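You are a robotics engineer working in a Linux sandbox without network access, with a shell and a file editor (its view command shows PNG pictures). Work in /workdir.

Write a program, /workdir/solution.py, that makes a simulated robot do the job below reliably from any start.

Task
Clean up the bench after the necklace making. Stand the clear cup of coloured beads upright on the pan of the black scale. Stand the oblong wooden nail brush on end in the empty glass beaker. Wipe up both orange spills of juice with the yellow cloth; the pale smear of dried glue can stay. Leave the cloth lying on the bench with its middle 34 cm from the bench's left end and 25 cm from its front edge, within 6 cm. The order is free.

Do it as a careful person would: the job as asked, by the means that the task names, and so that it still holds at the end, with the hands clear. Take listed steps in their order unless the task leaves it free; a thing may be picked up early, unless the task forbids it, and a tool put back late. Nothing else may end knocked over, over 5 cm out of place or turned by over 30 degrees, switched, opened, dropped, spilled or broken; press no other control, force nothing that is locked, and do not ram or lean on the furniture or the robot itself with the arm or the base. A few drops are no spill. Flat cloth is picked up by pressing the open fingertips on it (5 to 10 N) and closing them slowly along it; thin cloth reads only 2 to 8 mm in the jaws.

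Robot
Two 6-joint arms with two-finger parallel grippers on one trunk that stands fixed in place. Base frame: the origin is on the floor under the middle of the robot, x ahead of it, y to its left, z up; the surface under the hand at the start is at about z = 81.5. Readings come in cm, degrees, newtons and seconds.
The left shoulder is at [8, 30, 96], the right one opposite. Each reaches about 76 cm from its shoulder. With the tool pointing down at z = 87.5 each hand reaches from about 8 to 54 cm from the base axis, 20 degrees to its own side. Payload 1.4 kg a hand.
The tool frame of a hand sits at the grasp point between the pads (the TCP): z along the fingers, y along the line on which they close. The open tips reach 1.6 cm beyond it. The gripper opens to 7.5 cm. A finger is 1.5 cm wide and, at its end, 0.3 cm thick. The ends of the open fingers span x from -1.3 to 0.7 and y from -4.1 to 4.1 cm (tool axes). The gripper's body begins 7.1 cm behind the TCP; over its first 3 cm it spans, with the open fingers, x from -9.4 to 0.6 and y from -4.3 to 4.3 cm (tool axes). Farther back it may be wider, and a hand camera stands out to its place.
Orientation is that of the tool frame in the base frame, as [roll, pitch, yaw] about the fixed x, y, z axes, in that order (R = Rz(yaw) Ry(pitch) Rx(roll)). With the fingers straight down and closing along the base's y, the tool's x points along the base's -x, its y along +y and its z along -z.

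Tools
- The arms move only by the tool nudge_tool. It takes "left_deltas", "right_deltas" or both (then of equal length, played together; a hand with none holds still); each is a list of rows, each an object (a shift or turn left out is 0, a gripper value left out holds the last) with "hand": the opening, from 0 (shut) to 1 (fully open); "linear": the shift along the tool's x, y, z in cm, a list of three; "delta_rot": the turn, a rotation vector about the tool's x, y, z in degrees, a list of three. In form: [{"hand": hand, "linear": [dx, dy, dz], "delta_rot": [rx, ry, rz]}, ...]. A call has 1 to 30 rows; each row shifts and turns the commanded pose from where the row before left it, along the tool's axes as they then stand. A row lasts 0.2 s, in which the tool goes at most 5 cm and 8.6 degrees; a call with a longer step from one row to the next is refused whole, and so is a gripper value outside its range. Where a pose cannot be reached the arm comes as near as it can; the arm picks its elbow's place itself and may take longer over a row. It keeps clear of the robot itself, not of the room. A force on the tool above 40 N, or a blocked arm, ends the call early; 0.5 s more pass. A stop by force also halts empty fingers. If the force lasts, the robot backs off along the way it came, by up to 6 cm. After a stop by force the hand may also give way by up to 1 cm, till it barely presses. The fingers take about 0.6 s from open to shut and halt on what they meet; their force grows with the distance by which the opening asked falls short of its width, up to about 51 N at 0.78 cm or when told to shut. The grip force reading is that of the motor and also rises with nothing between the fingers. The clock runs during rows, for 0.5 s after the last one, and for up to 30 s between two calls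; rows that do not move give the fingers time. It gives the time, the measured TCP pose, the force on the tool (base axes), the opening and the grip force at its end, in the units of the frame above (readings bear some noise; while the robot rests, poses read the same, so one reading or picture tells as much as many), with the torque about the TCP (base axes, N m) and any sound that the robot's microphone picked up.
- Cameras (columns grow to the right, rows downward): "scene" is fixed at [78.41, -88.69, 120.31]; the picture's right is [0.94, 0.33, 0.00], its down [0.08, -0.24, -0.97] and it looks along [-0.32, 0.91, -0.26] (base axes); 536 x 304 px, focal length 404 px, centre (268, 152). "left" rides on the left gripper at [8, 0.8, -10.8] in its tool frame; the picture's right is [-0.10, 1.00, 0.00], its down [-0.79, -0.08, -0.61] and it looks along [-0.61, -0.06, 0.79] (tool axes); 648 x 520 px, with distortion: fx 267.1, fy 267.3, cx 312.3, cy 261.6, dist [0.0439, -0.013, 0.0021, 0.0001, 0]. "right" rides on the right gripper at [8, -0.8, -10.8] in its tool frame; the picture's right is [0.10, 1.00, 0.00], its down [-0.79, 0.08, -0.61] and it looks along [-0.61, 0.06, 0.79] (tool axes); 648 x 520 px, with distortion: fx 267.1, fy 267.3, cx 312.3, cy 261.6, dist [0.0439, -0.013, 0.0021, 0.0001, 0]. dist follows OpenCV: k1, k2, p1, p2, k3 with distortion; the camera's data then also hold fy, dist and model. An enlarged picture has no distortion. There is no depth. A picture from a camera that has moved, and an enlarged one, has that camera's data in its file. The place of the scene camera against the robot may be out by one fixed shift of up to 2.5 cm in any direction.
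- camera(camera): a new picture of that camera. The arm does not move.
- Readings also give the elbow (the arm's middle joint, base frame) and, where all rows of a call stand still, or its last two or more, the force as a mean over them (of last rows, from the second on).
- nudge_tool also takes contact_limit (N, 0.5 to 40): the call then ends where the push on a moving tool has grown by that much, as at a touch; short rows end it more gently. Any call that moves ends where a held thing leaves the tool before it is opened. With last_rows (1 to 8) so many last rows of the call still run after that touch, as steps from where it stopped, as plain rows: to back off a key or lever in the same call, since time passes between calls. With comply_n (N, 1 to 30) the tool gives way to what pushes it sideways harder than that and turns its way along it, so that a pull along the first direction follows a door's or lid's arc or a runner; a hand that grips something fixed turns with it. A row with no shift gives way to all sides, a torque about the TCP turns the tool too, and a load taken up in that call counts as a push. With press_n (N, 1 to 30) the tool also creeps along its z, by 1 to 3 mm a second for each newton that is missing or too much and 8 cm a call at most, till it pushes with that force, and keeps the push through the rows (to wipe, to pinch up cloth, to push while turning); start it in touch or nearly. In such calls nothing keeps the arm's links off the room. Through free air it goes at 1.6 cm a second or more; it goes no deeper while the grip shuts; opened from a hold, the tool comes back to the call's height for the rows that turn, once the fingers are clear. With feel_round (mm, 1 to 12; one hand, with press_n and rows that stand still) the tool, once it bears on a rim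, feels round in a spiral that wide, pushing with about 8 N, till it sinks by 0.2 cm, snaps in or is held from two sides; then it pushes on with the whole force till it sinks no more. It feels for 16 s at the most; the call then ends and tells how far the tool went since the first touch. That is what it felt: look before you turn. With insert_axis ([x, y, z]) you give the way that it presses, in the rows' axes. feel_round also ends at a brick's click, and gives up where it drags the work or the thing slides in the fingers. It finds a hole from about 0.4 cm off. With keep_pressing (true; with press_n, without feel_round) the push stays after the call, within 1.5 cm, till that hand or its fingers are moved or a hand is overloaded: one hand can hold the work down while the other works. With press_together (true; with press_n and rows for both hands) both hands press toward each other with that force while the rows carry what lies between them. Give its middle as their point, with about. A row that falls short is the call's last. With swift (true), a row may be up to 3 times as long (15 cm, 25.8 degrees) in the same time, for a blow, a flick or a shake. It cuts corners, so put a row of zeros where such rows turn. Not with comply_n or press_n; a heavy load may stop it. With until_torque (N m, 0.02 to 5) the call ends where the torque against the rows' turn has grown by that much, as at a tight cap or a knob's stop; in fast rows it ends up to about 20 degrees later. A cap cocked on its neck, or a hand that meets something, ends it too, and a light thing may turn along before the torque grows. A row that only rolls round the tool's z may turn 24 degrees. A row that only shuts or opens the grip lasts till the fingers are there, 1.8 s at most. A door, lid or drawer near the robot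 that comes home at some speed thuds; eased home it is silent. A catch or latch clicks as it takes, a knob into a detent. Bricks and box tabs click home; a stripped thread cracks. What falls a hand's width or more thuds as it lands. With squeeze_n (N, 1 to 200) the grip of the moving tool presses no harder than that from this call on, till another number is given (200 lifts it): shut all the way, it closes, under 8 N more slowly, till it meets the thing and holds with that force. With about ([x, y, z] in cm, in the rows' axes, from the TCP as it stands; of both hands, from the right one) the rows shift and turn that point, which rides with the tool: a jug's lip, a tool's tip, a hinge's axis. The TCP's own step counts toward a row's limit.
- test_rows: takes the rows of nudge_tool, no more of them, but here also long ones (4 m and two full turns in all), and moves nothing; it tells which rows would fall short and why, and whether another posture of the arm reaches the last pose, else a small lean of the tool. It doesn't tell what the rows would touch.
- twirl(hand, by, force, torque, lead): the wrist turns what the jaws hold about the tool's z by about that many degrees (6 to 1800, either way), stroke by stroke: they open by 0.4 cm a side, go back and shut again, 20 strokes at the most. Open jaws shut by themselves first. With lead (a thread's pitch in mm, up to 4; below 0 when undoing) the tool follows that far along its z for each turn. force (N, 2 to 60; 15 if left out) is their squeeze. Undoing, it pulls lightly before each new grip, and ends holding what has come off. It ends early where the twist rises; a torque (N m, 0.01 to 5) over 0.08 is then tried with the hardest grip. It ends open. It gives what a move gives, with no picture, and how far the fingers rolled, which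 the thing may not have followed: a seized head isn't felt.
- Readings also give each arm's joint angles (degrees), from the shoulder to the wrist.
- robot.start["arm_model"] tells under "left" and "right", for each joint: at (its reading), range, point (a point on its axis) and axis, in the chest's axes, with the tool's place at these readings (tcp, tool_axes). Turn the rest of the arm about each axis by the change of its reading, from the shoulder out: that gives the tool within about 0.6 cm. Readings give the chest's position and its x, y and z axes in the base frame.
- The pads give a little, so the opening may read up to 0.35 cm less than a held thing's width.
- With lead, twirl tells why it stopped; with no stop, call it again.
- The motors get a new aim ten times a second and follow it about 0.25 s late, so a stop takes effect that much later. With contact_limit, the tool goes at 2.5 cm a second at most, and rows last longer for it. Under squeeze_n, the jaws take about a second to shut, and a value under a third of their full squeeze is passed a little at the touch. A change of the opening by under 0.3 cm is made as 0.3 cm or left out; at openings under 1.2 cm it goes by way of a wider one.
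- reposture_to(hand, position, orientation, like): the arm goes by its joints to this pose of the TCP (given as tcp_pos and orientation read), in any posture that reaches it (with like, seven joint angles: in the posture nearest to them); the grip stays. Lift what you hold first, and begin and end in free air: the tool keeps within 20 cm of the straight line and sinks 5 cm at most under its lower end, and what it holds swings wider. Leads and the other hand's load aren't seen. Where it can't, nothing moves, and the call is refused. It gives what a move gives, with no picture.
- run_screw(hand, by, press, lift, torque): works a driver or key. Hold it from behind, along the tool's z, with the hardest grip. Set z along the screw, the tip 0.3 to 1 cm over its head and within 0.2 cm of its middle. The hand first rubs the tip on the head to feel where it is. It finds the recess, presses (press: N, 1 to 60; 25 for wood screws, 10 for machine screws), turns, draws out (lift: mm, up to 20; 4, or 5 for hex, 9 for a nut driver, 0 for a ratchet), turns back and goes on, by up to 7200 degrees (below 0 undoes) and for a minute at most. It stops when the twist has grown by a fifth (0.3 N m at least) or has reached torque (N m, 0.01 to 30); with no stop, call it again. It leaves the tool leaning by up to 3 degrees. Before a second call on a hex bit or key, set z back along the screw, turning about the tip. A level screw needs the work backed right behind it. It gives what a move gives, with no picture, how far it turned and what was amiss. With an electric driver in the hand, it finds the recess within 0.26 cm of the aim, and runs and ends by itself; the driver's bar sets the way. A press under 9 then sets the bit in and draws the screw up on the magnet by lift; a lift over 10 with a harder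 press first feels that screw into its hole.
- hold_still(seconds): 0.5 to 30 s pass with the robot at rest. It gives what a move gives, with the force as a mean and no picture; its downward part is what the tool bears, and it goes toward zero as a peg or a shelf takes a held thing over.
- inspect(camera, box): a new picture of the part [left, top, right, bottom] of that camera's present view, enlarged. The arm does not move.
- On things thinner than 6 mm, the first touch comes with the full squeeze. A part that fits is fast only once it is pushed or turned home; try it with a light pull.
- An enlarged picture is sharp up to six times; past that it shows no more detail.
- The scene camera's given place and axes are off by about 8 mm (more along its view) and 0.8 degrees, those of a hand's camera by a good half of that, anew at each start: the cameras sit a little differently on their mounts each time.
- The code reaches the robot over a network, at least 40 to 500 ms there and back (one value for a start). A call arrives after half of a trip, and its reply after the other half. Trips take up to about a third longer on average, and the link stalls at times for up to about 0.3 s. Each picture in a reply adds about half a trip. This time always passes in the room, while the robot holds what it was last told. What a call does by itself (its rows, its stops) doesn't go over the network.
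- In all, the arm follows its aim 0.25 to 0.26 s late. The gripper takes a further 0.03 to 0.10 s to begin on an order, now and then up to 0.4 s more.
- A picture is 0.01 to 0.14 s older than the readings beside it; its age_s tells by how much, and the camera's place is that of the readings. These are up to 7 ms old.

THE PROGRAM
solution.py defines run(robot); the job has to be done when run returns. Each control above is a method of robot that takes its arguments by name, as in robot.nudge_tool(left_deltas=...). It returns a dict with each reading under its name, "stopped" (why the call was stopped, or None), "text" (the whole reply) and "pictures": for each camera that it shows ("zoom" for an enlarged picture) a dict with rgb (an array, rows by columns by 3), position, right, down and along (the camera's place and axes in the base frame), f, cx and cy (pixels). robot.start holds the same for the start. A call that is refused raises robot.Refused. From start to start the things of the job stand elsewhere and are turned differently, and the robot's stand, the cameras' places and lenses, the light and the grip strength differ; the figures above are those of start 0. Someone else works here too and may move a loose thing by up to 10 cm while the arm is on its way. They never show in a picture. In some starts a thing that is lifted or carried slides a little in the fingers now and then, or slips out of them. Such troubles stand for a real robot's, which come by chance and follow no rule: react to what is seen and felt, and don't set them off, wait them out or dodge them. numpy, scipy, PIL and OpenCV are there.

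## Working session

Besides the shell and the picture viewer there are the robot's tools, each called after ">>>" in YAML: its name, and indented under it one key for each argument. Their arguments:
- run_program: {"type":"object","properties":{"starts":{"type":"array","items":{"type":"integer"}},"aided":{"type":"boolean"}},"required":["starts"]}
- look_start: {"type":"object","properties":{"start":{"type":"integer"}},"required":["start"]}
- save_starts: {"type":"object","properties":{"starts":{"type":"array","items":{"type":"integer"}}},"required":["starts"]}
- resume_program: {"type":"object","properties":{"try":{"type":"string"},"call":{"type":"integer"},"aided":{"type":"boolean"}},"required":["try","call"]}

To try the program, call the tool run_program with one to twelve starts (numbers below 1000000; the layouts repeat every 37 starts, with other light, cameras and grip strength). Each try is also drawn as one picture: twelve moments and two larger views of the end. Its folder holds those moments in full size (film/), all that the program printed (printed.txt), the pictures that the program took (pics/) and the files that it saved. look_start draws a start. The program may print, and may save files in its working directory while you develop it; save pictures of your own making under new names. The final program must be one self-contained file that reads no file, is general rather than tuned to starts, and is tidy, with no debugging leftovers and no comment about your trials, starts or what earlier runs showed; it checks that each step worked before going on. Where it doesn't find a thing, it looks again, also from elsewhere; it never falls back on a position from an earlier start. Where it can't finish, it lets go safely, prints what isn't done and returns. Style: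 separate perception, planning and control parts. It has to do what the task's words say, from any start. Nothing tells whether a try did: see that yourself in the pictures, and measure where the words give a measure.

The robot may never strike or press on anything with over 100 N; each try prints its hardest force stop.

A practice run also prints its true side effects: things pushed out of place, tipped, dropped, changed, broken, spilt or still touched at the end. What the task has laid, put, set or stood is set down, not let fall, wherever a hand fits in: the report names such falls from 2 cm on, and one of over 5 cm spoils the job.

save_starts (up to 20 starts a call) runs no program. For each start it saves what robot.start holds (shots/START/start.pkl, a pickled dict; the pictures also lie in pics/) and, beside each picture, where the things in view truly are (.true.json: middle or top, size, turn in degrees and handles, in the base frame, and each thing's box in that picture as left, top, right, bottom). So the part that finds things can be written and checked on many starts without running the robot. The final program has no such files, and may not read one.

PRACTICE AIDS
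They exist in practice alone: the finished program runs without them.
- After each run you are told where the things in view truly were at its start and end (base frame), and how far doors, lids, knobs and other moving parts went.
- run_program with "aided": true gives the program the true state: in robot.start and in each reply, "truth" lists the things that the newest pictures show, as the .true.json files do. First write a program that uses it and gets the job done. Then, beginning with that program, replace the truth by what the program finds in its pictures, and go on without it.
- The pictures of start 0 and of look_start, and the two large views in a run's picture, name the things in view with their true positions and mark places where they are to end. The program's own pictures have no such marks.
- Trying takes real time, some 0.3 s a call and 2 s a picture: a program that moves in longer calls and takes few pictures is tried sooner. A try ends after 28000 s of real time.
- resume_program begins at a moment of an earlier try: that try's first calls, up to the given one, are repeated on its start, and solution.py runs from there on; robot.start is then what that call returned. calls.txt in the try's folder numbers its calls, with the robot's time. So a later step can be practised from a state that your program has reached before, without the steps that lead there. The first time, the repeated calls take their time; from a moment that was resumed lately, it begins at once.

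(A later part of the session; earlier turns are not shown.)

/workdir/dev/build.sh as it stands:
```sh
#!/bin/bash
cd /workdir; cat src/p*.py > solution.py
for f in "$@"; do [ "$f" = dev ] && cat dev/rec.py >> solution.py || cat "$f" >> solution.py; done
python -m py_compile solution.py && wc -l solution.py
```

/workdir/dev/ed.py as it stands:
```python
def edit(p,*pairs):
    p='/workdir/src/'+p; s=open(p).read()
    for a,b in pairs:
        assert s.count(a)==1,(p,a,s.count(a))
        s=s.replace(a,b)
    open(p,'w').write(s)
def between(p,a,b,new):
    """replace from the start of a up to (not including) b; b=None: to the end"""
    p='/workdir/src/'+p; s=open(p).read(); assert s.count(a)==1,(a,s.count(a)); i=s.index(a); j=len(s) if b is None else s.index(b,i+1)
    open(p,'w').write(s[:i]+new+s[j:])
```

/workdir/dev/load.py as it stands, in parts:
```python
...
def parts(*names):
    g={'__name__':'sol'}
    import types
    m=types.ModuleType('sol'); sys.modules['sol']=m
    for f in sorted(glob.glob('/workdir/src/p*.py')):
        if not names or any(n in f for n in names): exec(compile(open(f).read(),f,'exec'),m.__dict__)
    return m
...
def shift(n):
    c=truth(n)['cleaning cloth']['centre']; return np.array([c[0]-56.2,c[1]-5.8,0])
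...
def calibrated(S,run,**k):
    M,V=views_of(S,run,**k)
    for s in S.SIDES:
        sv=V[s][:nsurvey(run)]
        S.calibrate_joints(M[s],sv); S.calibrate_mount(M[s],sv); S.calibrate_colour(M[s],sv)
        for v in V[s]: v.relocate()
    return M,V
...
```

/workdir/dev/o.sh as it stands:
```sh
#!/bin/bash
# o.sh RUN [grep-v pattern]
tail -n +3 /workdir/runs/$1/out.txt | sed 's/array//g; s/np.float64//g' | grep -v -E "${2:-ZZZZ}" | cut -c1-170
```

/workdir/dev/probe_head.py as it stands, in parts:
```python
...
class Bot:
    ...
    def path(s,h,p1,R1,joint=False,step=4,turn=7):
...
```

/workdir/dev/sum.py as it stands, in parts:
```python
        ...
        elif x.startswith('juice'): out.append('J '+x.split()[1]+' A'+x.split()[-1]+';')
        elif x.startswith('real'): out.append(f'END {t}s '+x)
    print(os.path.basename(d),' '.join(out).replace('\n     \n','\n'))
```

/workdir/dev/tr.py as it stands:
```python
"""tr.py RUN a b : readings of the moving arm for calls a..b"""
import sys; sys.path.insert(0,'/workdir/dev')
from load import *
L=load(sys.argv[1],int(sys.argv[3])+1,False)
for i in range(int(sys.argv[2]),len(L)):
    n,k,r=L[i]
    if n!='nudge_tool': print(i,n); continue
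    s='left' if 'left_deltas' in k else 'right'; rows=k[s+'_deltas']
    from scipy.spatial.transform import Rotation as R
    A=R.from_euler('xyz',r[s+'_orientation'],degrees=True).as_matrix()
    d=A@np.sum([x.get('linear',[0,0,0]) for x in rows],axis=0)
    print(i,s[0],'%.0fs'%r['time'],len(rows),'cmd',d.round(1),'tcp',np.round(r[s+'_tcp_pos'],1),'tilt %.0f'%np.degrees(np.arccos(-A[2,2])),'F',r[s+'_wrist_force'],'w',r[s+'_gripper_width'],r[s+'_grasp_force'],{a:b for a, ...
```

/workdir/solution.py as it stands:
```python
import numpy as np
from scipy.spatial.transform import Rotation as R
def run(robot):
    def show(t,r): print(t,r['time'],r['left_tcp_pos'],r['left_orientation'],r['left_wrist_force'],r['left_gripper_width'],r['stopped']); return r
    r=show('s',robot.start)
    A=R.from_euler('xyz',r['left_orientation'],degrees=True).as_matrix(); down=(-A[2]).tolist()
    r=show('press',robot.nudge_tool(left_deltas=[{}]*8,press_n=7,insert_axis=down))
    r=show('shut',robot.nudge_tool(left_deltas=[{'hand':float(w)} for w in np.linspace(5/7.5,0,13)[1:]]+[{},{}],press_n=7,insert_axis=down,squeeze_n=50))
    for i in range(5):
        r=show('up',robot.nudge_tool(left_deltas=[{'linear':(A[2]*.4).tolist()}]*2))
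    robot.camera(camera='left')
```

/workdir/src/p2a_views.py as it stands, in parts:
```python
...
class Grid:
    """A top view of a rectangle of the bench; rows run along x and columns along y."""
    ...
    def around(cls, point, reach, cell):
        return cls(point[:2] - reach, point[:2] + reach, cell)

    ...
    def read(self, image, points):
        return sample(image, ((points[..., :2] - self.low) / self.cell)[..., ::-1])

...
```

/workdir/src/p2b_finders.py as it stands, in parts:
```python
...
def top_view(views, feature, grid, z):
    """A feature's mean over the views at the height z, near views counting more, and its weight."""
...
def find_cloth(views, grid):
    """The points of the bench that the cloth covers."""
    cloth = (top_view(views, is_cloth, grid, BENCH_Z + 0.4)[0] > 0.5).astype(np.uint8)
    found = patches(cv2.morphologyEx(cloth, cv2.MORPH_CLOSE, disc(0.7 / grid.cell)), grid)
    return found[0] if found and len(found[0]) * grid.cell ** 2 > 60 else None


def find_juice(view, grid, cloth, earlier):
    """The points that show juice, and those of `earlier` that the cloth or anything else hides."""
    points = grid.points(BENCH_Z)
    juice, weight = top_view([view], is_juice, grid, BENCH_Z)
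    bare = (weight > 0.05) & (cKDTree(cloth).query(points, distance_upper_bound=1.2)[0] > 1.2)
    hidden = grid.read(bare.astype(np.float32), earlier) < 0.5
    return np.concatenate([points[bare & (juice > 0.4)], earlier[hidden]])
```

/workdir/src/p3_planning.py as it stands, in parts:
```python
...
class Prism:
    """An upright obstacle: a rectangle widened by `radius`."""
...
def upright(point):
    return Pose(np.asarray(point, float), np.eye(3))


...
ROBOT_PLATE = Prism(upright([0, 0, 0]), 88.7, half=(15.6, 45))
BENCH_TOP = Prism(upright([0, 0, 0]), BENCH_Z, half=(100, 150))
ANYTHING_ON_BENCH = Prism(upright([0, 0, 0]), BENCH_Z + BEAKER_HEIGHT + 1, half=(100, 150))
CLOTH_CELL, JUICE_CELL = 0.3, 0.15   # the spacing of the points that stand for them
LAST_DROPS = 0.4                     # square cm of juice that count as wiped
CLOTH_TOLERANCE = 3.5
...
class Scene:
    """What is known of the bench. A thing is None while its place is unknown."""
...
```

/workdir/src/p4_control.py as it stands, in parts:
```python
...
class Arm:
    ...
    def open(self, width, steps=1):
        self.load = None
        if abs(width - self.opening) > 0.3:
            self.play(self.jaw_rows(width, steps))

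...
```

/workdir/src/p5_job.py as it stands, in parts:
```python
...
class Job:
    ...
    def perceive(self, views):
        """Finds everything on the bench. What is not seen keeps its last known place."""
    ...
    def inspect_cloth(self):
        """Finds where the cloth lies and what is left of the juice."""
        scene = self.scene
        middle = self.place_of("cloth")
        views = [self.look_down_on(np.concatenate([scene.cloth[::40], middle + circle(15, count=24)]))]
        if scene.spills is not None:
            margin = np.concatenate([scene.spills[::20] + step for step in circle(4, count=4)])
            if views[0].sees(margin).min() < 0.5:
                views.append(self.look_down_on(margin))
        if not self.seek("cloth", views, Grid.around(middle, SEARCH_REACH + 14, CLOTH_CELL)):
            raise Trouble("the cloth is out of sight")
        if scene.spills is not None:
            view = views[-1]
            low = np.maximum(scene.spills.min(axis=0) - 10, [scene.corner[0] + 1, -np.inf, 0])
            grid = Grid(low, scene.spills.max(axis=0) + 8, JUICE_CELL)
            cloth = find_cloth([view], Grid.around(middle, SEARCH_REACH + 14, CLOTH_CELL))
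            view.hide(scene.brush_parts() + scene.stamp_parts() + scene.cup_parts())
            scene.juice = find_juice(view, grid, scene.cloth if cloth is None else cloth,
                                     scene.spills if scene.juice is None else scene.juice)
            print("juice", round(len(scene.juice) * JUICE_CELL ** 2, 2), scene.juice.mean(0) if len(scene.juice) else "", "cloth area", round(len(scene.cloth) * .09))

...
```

View /workdir/view/a.png

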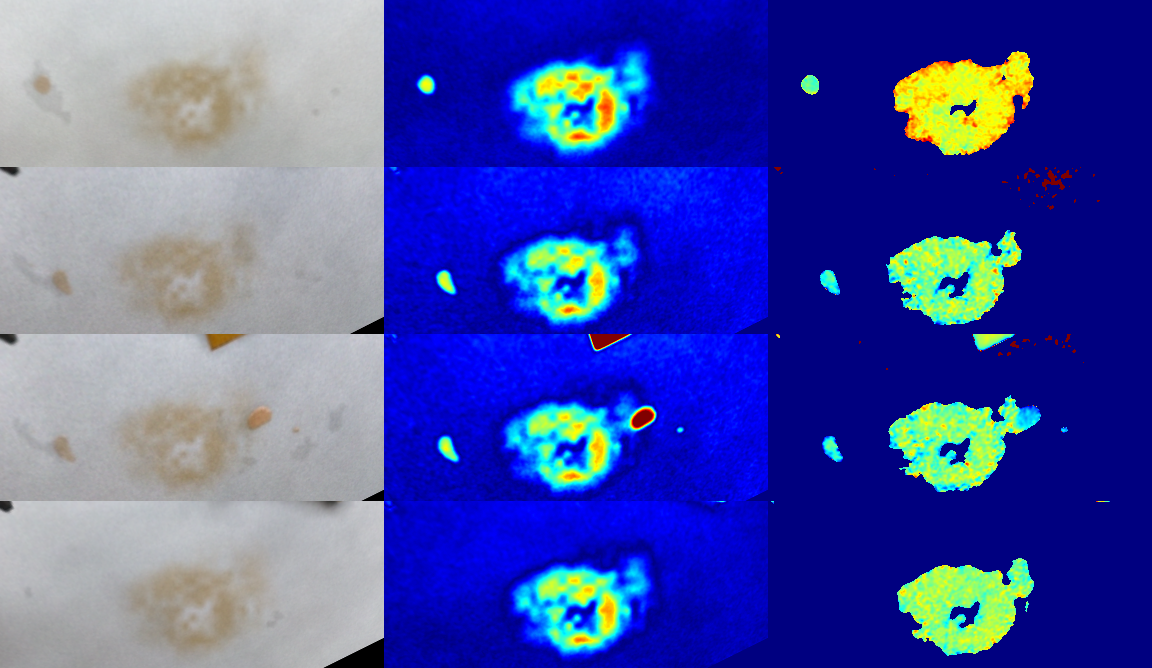

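```bash
cd /workdir && python - <<'E'
import sys; sys.path.insert(0,'dev')
from ed import *
between('p2b_finders.py','def find_juice',None,'''def warmth(view):
    red, _, blue = cv2.split(cv2.GaussianBlur(view.balanced, (0, 0), 0.7))
    return (red - blue) / (red + blue + 0.1)


def find_juice(view, grid, cloth, spills, earlier):
    """The points that show juice, and those of `earlier` that the cloth or anything else hides.

    Thin specks are as pale as the glue, but unlike it they lie wholly within the spills' outlines.
    """
    points = grid.points(BENCH_Z)
    (plain, weight), (tint, _) = (top_view([view], feature, grid, BENCH_Z) for feature in (is_juice, warmth))
    bare = (weight > 0.05) & (cKDTree(cloth).query(points, distance_upper_bound=1.2)[0] > 1.2)
    beyond = cKDTree(spills).query(points)[0]
    tint -= np.median(tint[bare])
    _, labels = cv2.connectedComponents((bare & (tint > 0.035)).astype(np.uint8))
    specks = (tint > 0.07) & ~np.isin(labels, labels[beyond > 1.5])
    hidden = grid.read(bare.astype(np.float32), earlier) < 0.5
    return np.concatenate([points[bare & (beyond < 1.0) & (specks | (plain > 0.4))], earlier[hidden]])
''')
edit('p3_planning.py',('LAST_DROPS = 0.4 ','LAST_DROPS = 0.3 '))
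edit('p5_job.py',('''            low = np.maximum(scene.spills.min(axis=0) - 10, [scene.corner[0] + 1, -np.inf, 0])
            grid = Grid(low, scene.spills.max(axis=0) + 8, JUICE_CELL)
''','''            grid = Grid(scene.spills.min(axis=0) - 4, scene.spills.max(axis=0) + 4, JUICE_CELL)
'''),('''else cloth,
                                     scene.spills if''','''else cloth, scene.spills,
                                     scene.spills if'''))
E
cat > dev/juicetest.py <<'E'
"""juicetest.py RUN.. : replays the juice inspections"""
import sys,warnings,re; sys.path.insert(0,'/workdir/dev'); warnings.simplefilter('ignore')
from load import *
S=parts(); S.print=lambda *a:None
for run in sys.argv[1:]:
    cs=[int(m) for m in re.findall(r'\[(\d+) \d+s\] juice',open(f'/workdir/runs/{run}/out.txt').read())]
    M=V=A=None; M,V=calibrated(S,run,keep=lambda i,k:i in cs); A=sorted(V['left']+V['right'],key=lambda v:v.call)
    job=S.Job.__new__(S.Job); job.scene=sc=S.Scene(); job.perceive([v for v in A if v.call<40]); o=run
    for v in A:
        if v.call>=40:
            cloth=S.find_cloth([v],S.Grid.around(sc.cloth.mean(0),30,.3)); g=S.Grid(sc.spills.min(0)-4,sc.spills.max(0)+4,.15)
            sc.juice=S.find_juice(v,g,cloth,sc.spills,sc.spills if sc.juice is None else sc.juice); o+=f' | {v.call}: {len(sc.juice)*.0225:.2f} '+(str((sc.juice.mean(0)-shift(int(run[9:])))[:2].round(1)) if len(sc.juice) else '')
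    print(o)
E
python dev/juicetest.py 018_start15 018_start47 018_start35 018_start36
```

```text
018_start15 | 101: 42.16 [34.3  8.7] | 178: 0.70 [33.9 17.4]
018_start47 | 103: 43.18 [34.3  8.8] | 129: 0.00 
018_start35 | 105: 43.29 [33.5  8.2] | 183: 20.23 [33.3 14.9] | 205: 0.00 
018_start36 | 94: 42.52 [34.   9.3] | 119: 2.36 [33.1  9.7] | 141: 1.01 [32.1 16.3]
```

```bash
cd /workdir && timeout 550 python dev/plantest.py 0 1 10 15 23 27 32 35 36 | cut -c1-200; dev/build.sh dev
```

```text
0 cup r (40,-30 y5 t26)(60,-26 y-23 t26) 1.2 off[-0.3 -0. ] brush l 6.2 (46,33 y-258 t-30)(27,-17 y-66 t60) 0.8 legs 3 0.9s
1 cup l (42,18 y-23 t36)(60,11 y-2 t36) 1.1 off[-1.1  0.5] TURN l (46,56 y55 t15)(46,54 y90 t15) 1.6 brush l 6.2 (46,51 y-90 t-30)(25,17 y-81 t60) 0.8 legs 2 3.7s
10 cup r (34,-42 y-17 t26)(58,-41 y-28 t26) 1.2 off[-1.2  0.2] TURN l (44,8 y-40 t15)(42,10 y68 t15) 1.6 brush l 6.2 (43,13 y68 t-30)(24,-21 y-79 t60) 0.8 legs 3 1.5s
15 cup r (42,-38 y-8 t26)(59,-36 y-33 t26) 1.2 off[-0.3  0. ] TURN l (43,23 y-36 t15)(42,18 y45 t15) 1.5 brush l 6.2 (40,16 y-135 t-30)(24,-18 y-85 t60) 0.8 legs 2 1.8s
23 cup r (44,-1 y42 t55)(66,-2 y8 t55) 0.9 off[-1.1 -0.6] TURN l (45,52 y53 t15)(46,50 y-45 t15) 1.6 brush l 6.2 (44,52 y-225 t-30)(30,15 y-54 t60) 0.8 legs 2 2.9s
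27 cup r (36,-27 y13 t26)(60,-26 y-23 t26) 1.2 off[-0.3 -0. ] brush l 6.2 (44,29 y-234 t-30)(27,-12 y-71 t60) 0.4 legs 2 1.0s
32 cup r (39,-27 y11 t26)(58,-41 y-28 t26) 1.2 off[-1.2  0.2] TURN l (42,12 y-37 t0)(42,10 y68 t0) 1.6 brush l 6.2 (43,13 y68 t-30)(31,-21 y-63 t60) 0.8 legs 3 2.9s
35 cup r (40,-36 y-4 t26)(59,-36 y-33 t26) 1.2 off[-0.3  0. ] TURN l (43,21 y-16 t15)(42,18 y-90 t15) 1.6 brush l 6.2 (42,21 y90 t-30)(35,-18 y-59 t60) 0.8 legs 2 2.7s
36 cup r (39,-44 y-18 t26)(58,-41 y-28 t26) 1.2 off[-1.2  0.2] brush l 6.2 (44,23 y-266 t-30)(33,-24 y-56 t60) 0.8 legs 2 0.9s
1992 solution.py
```

```bash
cd /workdir && python - <<'E'
import sys; sys.path.insert(0,'dev')
from ed import *
edit('p3_planning.py',('BENCH_TOP = Prism(upright([0, 0, 0]), BENCH_Z, half=(100, 150))','BENCH_TOP = Prism(upright([0, 0, 0]), BENCH_Z - 0.3, half=(100, 150))   # a touch does no harm'))
E
timeout 550 python dev/plantest.py 0 1 23 27 32 36 | cut -c1-200 | sed 's/cup.*off//'; dev/build.sh dev
```

```text
0 [-0.3 -0. ] brush l 6.2 (46,33 y-258 t-25)(27,-17 y-73 t65) 1.1 legs 3 1.1s
1 [-1.1  0.5] TURN l (46,56 y55 t30)(46,54 y90 t30) 2.4 brush l 6.2 (46,51 y-90 t-25)(25,17 y-81 t62) 1.1 legs 2 5.5s
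23 [-1.1 -0.6] TURN l (45,52 y53 t15)(46,50 y90 t15) 2.5 brush l 6.2 (46,47 y-90 t-25)(30,15 y-61 t65) 1.1 legs 2 4.9s
27 [-0.3 -0. ] brush l 6.2 (44,29 y-234 t-30)(27,-12 y-71 t60) 0.4 legs 2 1.1s
32 [-1.2  0.2] TURN l (42,12 y-37 t15)(42,10 y45 t15) 2.5 brush l 6.2 (40,8 y-135 t-25)(31,-21 y-63 t65) 1.1 legs 2 2.1s
36 [-1.2  0.2] brush l 6.2 (44,23 y-266 t-25)(33,-24 y-64 t65) 1.1 legs 2 0.7s
1992 solution.py
```

>>> run_program:
  starts: [69,60,27,32,38]

```text
start 69: the program ran to its end; ended at 364 s after 191 calls; force stops 0; side effects: none; picture: runs/020_start69/film.png
truly, at the start (base frame, cm): bead cup middle [39.1, -23.3, 85.8], turned 86.0 degrees; kitchen scale pan top [61.8, -38.0, 83.3], turned -90.0 degrees; nail brush middle [42.4, 11.8, 83.2], turned -37.0 degrees; lab beaker middle [31.6, -21.2, 86.2], turned -48.0 degrees; cleaning cloth middle [56.2, -9.2, 81.6], its own corners [[43.9, 3.4, 81.6], [43.5, -20.5, 81.7], [67.7, -21.2, 81.6], [68.1, 2.7, 81.6]], 100% lying open; kitchen scale middle [60.0, -38.0, 82.4], turned -90.0 degrees; kitchen scale tare button middle [51.4, -43.5, 83.4], slid to -0.0 (shut 0.0, open 0.2); plywood offcut middle [52.0, -49.0, 81.8], turned -40.0 degrees; rubber stamp middle [53.0, 15.0, 85.4], turned -90.0 degrees; index card middle [32.0, 12.0, 81.6], turned -90.0 degrees; plywood offcut middle [73.0, -27.0, 81.8], turned -110.0 degrees; battery charger middle [66.0, -60.0, 82.9], turned -90.0 degrees; ink pad middle [70.0, 11.0, 82.3], turned -90.0 degrees; tools drawer middle [36.2, -7.0, 55.4], slid to 0.0 (shut 0.0, open 35.0)
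truly, at the end (base frame, cm): bead cup middle [61.1, -37.8, 87.6], turned 47.0 degrees; kitchen scale pan top [61.8, -38.0, 83.3], turned -90.0 degrees; nail brush middle [31.8, -21.7, 86.6], turned 114.0 degrees; lab beaker middle [31.4, -21.2, 86.2], turned -50.0 degrees; cleaning cloth middle [46.6, -6.5, 82.6], its own corners [[43.0, -9.8, 84.4], [44.0, -12.3, 82.7], [52.4, -12.9, 81.6], [38.2, 0.0, 81.6]], 27% lying open; long workbench top [56.0, -60.0, 81.5], turned -90.0 degrees; kitchen scale tare button middle [51.4, -43.5, 83.4], slid to -0.0 (shut 0.0, open 0.2); plywood offcut middle [52.0, -49.0, 81.8], turned -40.0 degrees
truly, parts that move: kitchen scale tare button slides from 0 (shut) to 2 (open) mm: -0 at the start, -0 to -0 on the way, -0 at the end; tools drawer slides from 0 (shut) to 350 (open) mm: 0 at the start, 0 to 0 on the way, 0 at the end; left spring contact slides from 0 (shut) to 4 (open) mm: -0 at the start, -0 to -0 on the way, -0 at the end; charger switch turns from -12 (shut) to 12 (open) degrees: -12 at the start, -12 to -12 on the way, -12 at the end; right spring contact slides from 0 (shut) to 4 (open) mm: -0 at the start, -0 to -0 on the way, -0 at the end; tester spring contact slides from 0 (shut) to 4 (open) mm: -0 at the start, -0 to -0 on the way, -0 at the end; test key slides from 0 (shut) to 2 (open) mm: -0 at the start, -0 to -0 on the way, -0 at the end

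start 60: the program ran to its end; ended at 304 s after 164 calls; force stops 0; side effects: none; picture: runs/020_start60/film.png
truly, at the start (base frame, cm): bead cup middle [41.1, 1.8, 85.8], turned -106.0 degrees; kitchen scale pan top [66.8, 2.0, 83.3], turned -90.0 degrees; nail brush middle [45.2, 51.7, 83.2], turned 53.0 degrees; lab beaker middle [30.7, 15.0, 86.2], turned 98.0 degrees; cleaning cloth middle [61.2, 30.8, 81.6], its own corners [[48.9, 43.4, 81.6], [48.5, 19.5, 81.7], [72.7, 18.8, 81.6], [73.1, 42.7, 81.6]], 100% lying open; index card middle [37.0, 52.0, 81.6], turned -90.0 degrees; battery tester middle [62.0, -35.0, 82.9], turned -98.0 degrees; plywood offcut middle [57.0, -9.0, 81.8], turned -40.0 degrees; battery tray middle [61.0, -49.0, 82.4], turned -90.0 degrees; rubber stamp middle [58.0, 55.0, 85.4], turned -90.0 degrees; kitchen scale tare button middle [56.4, -3.5, 83.4], slid to -0.0 (shut 0.0, open 0.2); rechargeable battery middle [61.0, -53.2, 82.6], turned 0.0 degrees; battery charger middle [71.0, -20.0, 82.9], turned -90.0 degrees; charger switch middle [74.5, -22.7, 84.6], turned to -12.0 degrees (shut -12.0, open 12.0); kitchen scale middle [65.0, 2.0, 82.4], turned -90.0 degrees; failed print middle [66.0, -58.0, 82.3], turned -90.0 degrees
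truly, at the end (base frame, cm): bead cup middle [63.5, 0.3, 87.6], turned -156.0 degrees; kitchen scale pan top [66.8, 2.0, 83.3], turned -90.0 degrees; lab beaker middle [30.9, 15.1, 86.2], turned 97.0 degrees; cleaning cloth middle [51.0, 32.2, 82.3], its own corners [[44.9, 35.2, 81.6], [43.5, 32.3, 81.6], [52.9, 21.3, 81.6], [59.1, 38.0, 81.6]], 36% lying open; long workbench top [61.0, -20.0, 81.5], turned -90.0 degrees; index card middle [37.0, 52.0, 81.6], turned -90.0 degrees; rubber stamp middle [58.0, 55.0, 85.4], turned -90.0 degrees; cross screwdriver middle [55.0, -68.0, 83.0], turned -84.0 degrees; rechargeable battery middle [61.0, -49.2, 82.6], turned 0.0 degrees; rechargeable battery middle [61.0, -53.2, 82.6], turned 0.0 degrees; battery tray middle [61.0, -49.0, 82.4], turned -90.0 degrees
truly, parts that move: kitchen scale tare button slides from 0 (shut) to 2 (open) mm: -0 at the start, -0 to -0 on the way, -0 at the end; charger switch turns from -12 (shut) to 12 (open) degrees: -12 at the start, -12 to -12 on the way, -12 at the end; tester spring contact slides from 0 (shut) to 4 (open) mm: -0 at the start, -0 to -0 on the way, -0 at the end; right spring contact slides from 0 (shut) to 4 (open) mm: -0 at the start, -0 to -0 on the way, -0 at the end; test key slides from 0 (shut) to 2 (open) mm: -0 at the start, -0 to -0 on the way, -0 at the end; left spring contact slides from 0 (shut) to 4 (open) mm: -0 at the start, -0 to -0 on the way, -0 at the end

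start 27: the program ran to its end; ended at 432 s after 238 calls; force stops 0; side effects: none; picture: runs/020_start27/film.png
truly, at the start (base frame, cm): bead cup middle [36.2, -23.3, 85.8], turned 164.0 degrees; kitchen scale pan top [61.8, -23.0, 83.3], turned -90.0 degrees; nail brush middle [45.9, 26.6, 83.2], turned -54.0 degrees; lab beaker middle [27.4, -12.0, 86.2], turned 129.0 degrees; cleaning cloth middle [56.2, 5.8, 81.6], its own corners [[43.9, 18.4, 81.6], [43.5, -5.5, 81.7], [67.7, -6.2, 81.6], [68.1, 17.7, 81.6]], 100% lying open; long workbench top [56.0, -45.0, 81.5], turned -90.0 degrees; kitchen scale tare button middle [51.4, -28.5, 83.4], slid to -0.0 (shut 0.0, open 0.2); plywood offcut middle [52.0, -34.0, 81.8], turned -40.0 degrees; index card middle [32.0, 27.0, 81.6], turned -90.0 degrees; kitchen scale middle [60.0, -23.0, 82.4], turned -90.0 degrees; rubber stamp middle [53.0, 30.0, 85.4], turned -90.0 degrees; right spring contact middle [61.1, -46.8, 84.1], slid to -0.0 (shut 0.0, open 0.4); battery charger middle [66.0, -45.0, 82.9], turned -90.0 degrees; ink pad middle [70.0, 26.0, 82.3], turned -90.0 degrees; plywood offcut middle [73.0, -12.0, 81.8], turned -110.0 degrees; battery tester middle [57.0, -60.0, 82.9], turned -98.0 degrees
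truly, at the end (base frame, cm): bead cup middle [60.9, -22.6, 87.6], turned 123.0 degrees; kitchen scale pan top [61.8, -23.0, 83.3], turned -90.0 degrees; lab beaker middle [27.4, -12.0, 86.2], turned 129.0 degrees; cleaning cloth middle [43.7, 4.7, 82.7], its own corners [[37.1, 3.7, 81.6], [39.6, -0.5, 81.7], [52.2, 1.1, 81.6], [43.7, 15.6, 81.6]], 29% lying open; long workbench top [56.0, -45.0, 81.5], turned -90.0 degrees; index card middle [32.0, 27.0, 81.6], turned -90.0 degrees; plywood offcut middle [52.0, -34.0, 81.8], turned -40.0 degrees; battery tester middle [57.0, -60.0, 82.9], turned -98.0 degrees; rubber stamp middle [53.0, 30.0, 85.4], turned -90.0 degrees; kitchen scale tare button middle [51.4, -28.5, 83.4], slid to -0.0 (shut 0.0, open 0.2); test key middle [59.2, -60.3, 84.4], slid to -0.0 (shut 0.0, open 0.2); rechargeable battery middle [56.0, -70.2, 82.6], turned 0.0 degrees
truly, parts that move: kitchen scale tare button slides from 0 (shut) to 2 (open) mm: -0 at the start, -0 to -0 on the way, -0 at the end; right spring contact slides from 0 (shut) to 4 (open) mm: -0 at the start, -0 to -0 on the way, -0 at the end; test key slides from 0 (shut) to 2 (open) mm: -0 at the start, -0 to -0 on the way, -0 at the end; left spring contact slides from 0 (shut) to 4 (open) mm: -0 at the start, -0 to -0 on the way, -0 at the end; charger switch turns from -12 (shut) to 12 (open) degrees: -12 at the start, -12 to -12 on the way, -12 at the end; tester spring contact slides from 0 (shut) to 4 (open) mm: -0 at the start, -0 to -0 on the way, -0 at the end

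start 32: the program ran to its end; ended at 550 s after 284 calls; force stops 0; side effects: none; picture: runs/020_start32/film.png
truly, at the start (base frame, cm): bead cup middle [39.1, -23.3, 85.8], turned 86.0 degrees; kitchen scale pan top [61.8, -38.0, 83.3], turned -90.0 degrees; nail brush middle [42.4, 11.8, 83.2], turned -37.0 degrees; lab beaker middle [31.6, -21.2, 86.2], turned -48.0 degrees; cleaning cloth middle [56.2, -9.2, 81.6], its own corners [[43.9, 3.4, 81.6], [43.5, -20.5, 81.7], [67.7, -21.2, 81.6], [68.1, 2.7, 81.6]], 100% lying open; long workbench top [56.0, -60.0, 81.5], turned -90.0 degrees; kitchen scale middle [60.0, -38.0, 82.4], turned -90.0 degrees; kitchen scale tare button middle [51.4, -43.5, 83.4], slid to -0.0 (shut 0.0, open 0.2); plywood offcut middle [52.0, -49.0, 81.8], turned -40.0 degrees; rubber stamp middle [53.0, 15.0, 85.4], turned -90.0 degrees; index card middle [32.0, 12.0, 81.6], turned -90.0 degrees; plywood offcut middle [73.0, -27.0, 81.8], turned -110.0 degrees; battery charger middle [66.0, -60.0, 82.9], turned -90.0 degrees; ink pad middle [70.0, 11.0, 82.3], turned -90.0 degrees; charger switch middle [69.5, -62.7, 84.6], turned to -12.0 degrees (shut -12.0, open 12.0)
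truly, at the end (base frame, cm): bead cup middle [61.1, -38.0, 87.6], turned 46.0 degrees; kitchen scale pan top [61.8, -38.0, 83.3], turned -90.0 degrees; nail brush middle [31.9, -23.3, 86.6], turned 116.0 degrees; lab beaker middle [31.4, -22.9, 86.2], turned -48.0 degrees; cleaning cloth middle [44.9, -10.1, 82.6], its own corners [[41.4, -9.5, 81.6], [38.9, -10.5, 82.9], [39.9, -17.1, 81.6], [47.2, -2.2, 81.6]], 24% lying open; long workbench top [56.0, -60.0, 81.5], turned -90.0 degrees; kitchen scale tare button middle [51.4, -43.5, 83.4], slid to -0.0 (shut 0.0, open 0.2); plywood offcut middle [52.0, -49.0, 81.8], turned -40.0 degrees; index card middle [29.0, 16.3, 81.6], turned -102.0 degrees
truly, parts that move: kitchen scale tare button slides from 0 (shut) to 2 (open) mm: -0 at the start, -0 to -0 on the way, -0 at the end; charger switch turns from -12 (shut) to 12 (open) degrees: -12 at the start, -12 to -12 on the way, -12 at the end; left spring contact slides from 0 (shut) to 4 (open) mm: -0 at the start, -0 to -0 on the way, -0 at the end; right spring contact slides from 0 (shut) to 4 (open) mm: -0 at the start, -0 to -0 on the way, -0 at the end; tester spring contact slides from 0 (shut) to 4 (open) mm: -0 at the start, -0 to -0 on the way, -0 at the end; test key slides from 0 (shut) to 2 (open) mm: -0 at the start, -0 to -0 on the way, -0 at the end

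start 38: the program ran to its end; ended at 379 s after 197 calls; force stops 0; side effects: none; picture: runs/020_start38/film.png
truly, at the start (base frame, cm): bead cup middle [40.9, 15.2, 85.8], turned -125.0 degrees; kitchen scale pan top [61.8, 7.0, 83.3], turned -90.0 degrees; nail brush middle [45.9, 55.5, 83.2], turned 55.0 degrees; lab beaker middle [24.6, 16.5, 86.2], turned -31.0 degrees; cleaning cloth middle [56.2, 35.8, 81.6], its own corners [[43.9, 48.4, 81.6], [43.5, 24.5, 81.7], [67.7, 23.8, 81.6], [68.1, 47.7, 81.6]], 100% lying open; long workbench top [56.0, -15.0, 81.5], turned -90.0 degrees; tester spring contact middle [52.1, -29.3, 84.1], slid to -0.0 (shut 0.0, open 0.4); battery tester middle [57.0, -30.0, 82.9], turned -98.0 degrees; test key middle [59.2, -30.3, 84.4], slid to -0.0 (shut 0.0, open 0.2); rechargeable battery middle [56.0, -44.2, 82.6], turned 0.0 degrees; battery tray middle [56.0, -44.0, 82.4], turned -90.0 degrees; rechargeable battery middle [56.0, -48.2, 82.6], turned 0.0 degrees; left spring contact middle [61.1, -13.2, 84.1], slid to -0.0 (shut 0.0, open 0.4); index card middle [32.0, 57.0, 81.6], turned -90.0 degrees; plywood offcut middle [52.0, -4.0, 81.8], turned -40.0 degrees; battery charger middle [66.0, -15.0, 82.9], turned -90.0 degrees
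truly, at the end (base frame, cm): bead cup middle [60.9, 7.1, 87.6], turned -110.0 degrees; kitchen scale pan top [61.8, 7.0, 83.3], turned -90.0 degrees; nail brush middle [25.1, 16.8, 86.6], turned 97.0 degrees; lab beaker middle [24.7, 16.5, 86.2], turned -31.0 degrees; cleaning cloth middle [46.2, 37.3, 82.5], its own corners [[42.0, 41.4, 81.6], [39.8, 37.4, 82.7], [47.9, 27.8, 81.6], [53.0, 42.9, 81.6]], 28% lying open; long workbench top [56.0, -15.0, 81.5], turned -90.0 degrees; index card middle [32.0, 57.0, 81.6], turned -90.0 degrees; cross screwdriver middle [50.0, -63.0, 83.0], turned -84.0 degrees; rubber stamp middle [53.0, 60.0, 85.4], turned -90.0 degrees; rechargeable battery middle [56.0, -48.2, 82.6], turned 0.0 degrees; rechargeable battery middle [56.0, -44.2, 82.6], turned 0.0 degrees; battery tray middle [56.0, -44.0, 82.4], turned -90.0 degrees; rechargeable battery middle [56.0, -40.2, 82.6], turned 0.0 degrees; tester spring contact middle [52.1, -29.3, 84.1], slid to -0.0 (shut 0.0, open 0.4)
truly, parts that move: tester spring contact slides from 0 (shut) to 4 (open) mm: -0 at the start, -0 to -0 on the way, -0 at the end; test key slides from 0 (shut) to 2 (open) mm: -0 at the start, -0 to -0 on the way, -0 at the end; left spring contact slides from 0 (shut) to 4 (open) mm: -0 at the start, -0 to -0 on the way, -0 at the end; kitchen scale tare button slides from 0 (shut) to 2 (open) mm: -0 at the start, -0 to -0 on the way, -0 at the end; right spring contact slides from 0 (shut) to 4 (open) mm: -0 at the start, -0 to -0 on the way, -0 at the end; charger switch turns from -12 (shut) to 12 (open) degrees: -12 at the start, -12 to -12 on the way, -12 at the end
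```

```bash
cd /workdir; sed -i "s/        elif x.startswith('real')/        elif x.startswith('push'): out.append('PUSH;')\n        elif x.startswith('real')/" dev/sum.py; python dev/sum.py 020; python dev/endv.py 020_start69 020_start60 020_start27 020_start32 020_start38
```

```text
020_start60 wood 0.10; cg 0.83 10.9; dn F1.0; dn F3.2; rim 1.0; bz 88.05; wood 0.99; J 42.34 A554; pinch 0.59; drag 0.59; J 0.0 A194; wood 0.99; END 304s real 719 cpu 26
020_start38 wood 0.01; cg 0.55 19.8; dn F1.7; dn F1.3; rim 0.72; bz 88.45; 
   !96 Looking again: the left arm cannot reach there.
     wood 0.99; J 43.49 A553; pinch 0.2; drag 0.2; J 0.25 A150; wood 0.99; END 378s real 785 cpu 32
020_start69 wood 0.35; cg 0.46 17.8; dn F2.3; dn F6.4; rim 1.0; bz 89.37; wood 0.99; J 43.74 A552; pinch 0.22; drag 0.22; J 1.75 A180; pinch 0.5; drag 0.5; J 0.0 A160; wood 0.99; END 364s real 1188 cpu 26
020_start27 wood 0.01; cg 0.46 17.1; dn F5.3; dn F9.5; rim 1.0; bz 88.73; wood 0.99; J 43.42 A561; pinch 0.61; drag 0.61; J 0.0 A212; 
   !137 Looking again: the left arm stopped: stopped in row 8 left hand: the held thing left the tool; the commanded p
     wood 0.99; pinch 0.72; drag 0.72; J 0.0 A153; wood 0.99; END 432s real 1194 cpu 31
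020_start32 wood 0.37; cg 0.44 17.7; dn F1.6; 
   !60 Planning anew: the brush has moved.
     dn F4.1; rim 0.65; bz 89.04; wood 0.99; J 43.22 A560; PUSH; pinch 0.22; drag 0.22; J 1.01 A197; 
   !147 Looking again: the right arm stopped: stopped in row 9 right hand: the held thing left the tool; the commanded
     wood 0.99; pinch 0.74; drag 0.74; J 0.38 A137; pinch 0.63; drag 0.63; J 0.0 A120; pinch 0.59; drag 0.59; J 0.0 A123; wood 0.99; END 550s real 2133 cpu 38
```

View /workdir/view/a.png

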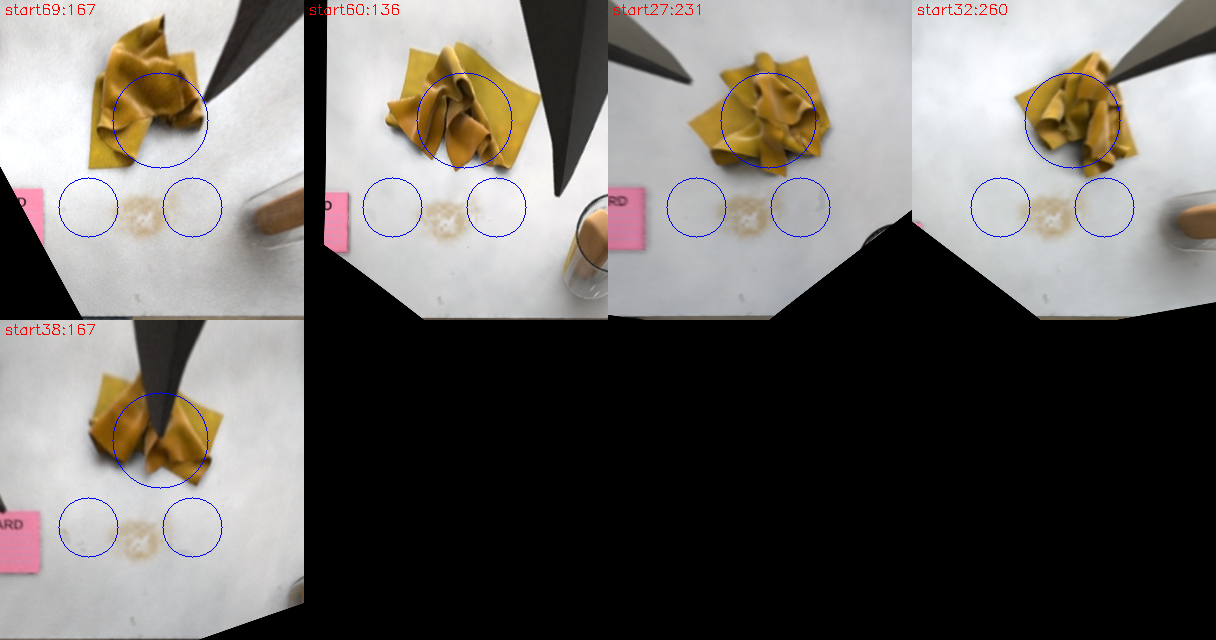

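```bash
cd /workdir && dev/o.sh 020_start32 | grep "drag\|juice\|push\|Look\|Plan\|cloth \[\|brush \[\|down" | sed 's/array//g' | cut -c1-150; dev/o.sh 020_start60 | grep "cup\|down\|scale" | cut -c1-120; python dev/tr.py 020_start32 145 148; python dev/tr.py 020_start27 135 138;  python dev/tr.py 020_start38 93 97
```

```text
[36 49s] cloth [55.93 -9.01 81.5 ] 16
[49 80s] down [ 61.12 -38.26  83.09] [1.4, 0.0, 1.6]
[57 98s] brush [42.59 12.34 83.2 ] 1
[59 100s] brush [45.33 17.46 83.2 ] 1
[60 103s] Planning anew: the brush has moved.
[64 109s] brush [45.48 17.73 83.2 ] 1
[66 112s] brush [45.44 17.62 83.2 ] 1
[73 129s] down [38.23 -6.55 83.64] [0.8, -0.1, 4.1]
[76 135s] brush [38.38 -5.69 83.2 ] 1
[79 143s] brush [38.15 -6.03 83.2 ] 1
[82 148s] brush [37.95 -6.18 83.2 ] 1
[99 174s] brush down [ 0.02  0.04 -0.07] [ 32.58 -20.57  89.04]
[108 193s] cloth [55.92 -8.73 81.5 ] 2
[108 193s] juice 43.22 [33.91 -5.88 81.5 ] cloth area 560
[110 196s] push right [ 31.62 -15.84  84.7 ] [ 31.62 -19.34  84.7 ]
[118 219s] drag right [(([47., -8., 83.]), 0, 5), (([27., -4., 84.]), 0, 0), (([48., -8., 84.]), 0, 10)]
[133 274s] dragged 0.22 [-0.01  0.24  0.63]
[140 284s] cloth [46.6  -7.77 81.5 ] 2
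[140 284s] juice 1.01 [33.94 -2.25 81.5 ] cloth area 197
[140 284s] drag right [(([45., -5., 83.]), 0, 5), (([34.,  3., 86.]), 0, 5), (([46., -8., 84.]), 0, 10)]
[147 298s] Looking again: the right arm stopped: stopped in row 9 (right hand): the held thing left the tool; the commanded pose is now the measured o
[186 350s] cloth [47.   -7.91 81.5 ] 16
[186 350s] drag right [(([45., -7., 83.]), 0, 5), (([34.,  3., 86.]), 0, 5), (([46., -8., 84.]), 0, 10)]
[201 395s] dragged 0.74 [-0.35 -0.07  0.28]
[208 405s] cloth [46.6  -8.09 81.5 ] 2
[208 405s] juice 0.38 [ 35.04 -12.55  81.5 ] cloth area 137
[208 405s] drag right [(([ 43., -10.,  83.]), 30, 5), (([ 35., -12.,  86.]), 30, 0), (([46., -8., 84.]), 30, 10)]
[222 456s] dragged 0.63 [ 0.05 -0.01  0.65]
[229 466s] cloth [49.12 -6.68 81.5 ] 2
[229 466s] juice 0.0  cloth area 120
[229 466s] drag right [(([46., -9., 83.]), 0, 5), (([ 43., -10.,  84.]), 0, 0), (([ 42., -11.,  84.]), 0, 0)]
[241 492s] dragged 0.59 [ 0.43 -0.27 -0.11]
[248 503s] cloth [44.81 -9.98 81.5 ] 2
[248 503s] juice 0.0  cloth area 123
[284 550s] cloth [44.88 -9.96 81.5 ] 16
[36 52s] scale [64.01  1.32 81.5 ] 16
[36 52s] cup [41.87  1.92 81.5 ] 16
[40 65s] cup [42.33  1.92 81.5 ] 1
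[44 70s] cup [42.39  2.08 81.5 ] 1
[47 77s] cup grip 0.83 10.9
[50 86s] held cup [65.29  1.33 84.68] [65.29  1.38 84.68] 0.83
[51 89s] down [65.7   1.2  83.41] [0.3, 0.6, 1.0]
[54 94s] cup [64.87  0.58 83.3 ] 1
[69 126s] down [45.95 54.06 82.91] [2.0, 0.5, 3.2]
[97 176s] brush down [ 0.05 -0.01 -0.04] [31.34 15.66 88.05]
[164 304s] scale [64.49  1.93 81.5 ] 16
[164 304s] cup [63.84  0.5  83.3 ] 16
145 r 292s 6 cmd [ 0.3 -0.  -4. ] tcp [45.4 -4.7 84.2] tilt 7 F [-0.4, 1.0, 2.0] w 5.0 0.0  
146 r 294s 8 cmd [0. 0. 0.] tcp [45.5 -4.8 83.5] tilt 7 F [-1.7, -0.3, 6.3] w 5.0 0.1 {'press_n': 7} 
147 r 298s 14 cmd [0. 0. 0.] tcp [45.6 -5.1 83.8] tilt 7 F [2.8, 2.0, 1.8] w 1.15 2.9 {'press_n': 7, 'squeeze_n': 50} stopped in row 9 (right hand): the held thing left the tool;
148 l 300s 3 cmd [0. 0. 0.] tcp [ 21.2  51.9 102.7] tilt 2 F [-0.3, 0.6, -0.5] w 7.47 0.0  
135 l 262s 7 cmd [ 0.6  0.4 -4. ] tcp [45.8  7.6 84.1] tilt 10 F [-1.2, -0.8, 3.0] w 4.99 0.1  
136 l 264s 8 cmd [0. 0. 0.] tcp [45.9  7.7 83.6] tilt 10 F [-3.1, 1.6, 6.6] w 4.99 0.6 {'press_n': 7} 
137 l 268s 14 cmd [0. 0. 0.] tcp [46.1  8.  83.9] tilt 11 F [1.1, -0.6, 2.2] w 1.57 1.1 {'press_n': 7, 'squeeze_n': 50} stopped in row 8 (left hand): the held thing left the tool; 
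138 l 269s 3 cmd [0. 0. 0.] tcp [46.2  7.9 83.9] tilt 11 F [1.3, -1.2, 1.2] w 2.96 0.0  
93 l 187s 7 cmd [-0.1 -0.  -4.6] tcp [25.  16.7 92.3] tilt 61 F [0.1, 0.6, 1.3] w 3.51 45.8  
94 camera
95 l 190s 6 cmd [ 0.1 -0.  -1.4] tcp [25.2 16.6 90.9] tilt 61 F [1.0, 1.6, 1.4] w 3.51 45.8  
96 l 192s 3 cmd [0. 0. 0.] tcp [25.1 16.6 90.9] tilt 61 F [0.9, 1.1, 0.8] w 4.29 0.1  
97 l 194s 8 cmd [0. 0. 9.] tcp [25.  16.6 99.4] tilt 61 F [-0.1, -0.6, -2.4] w 4.29 0.1  
```

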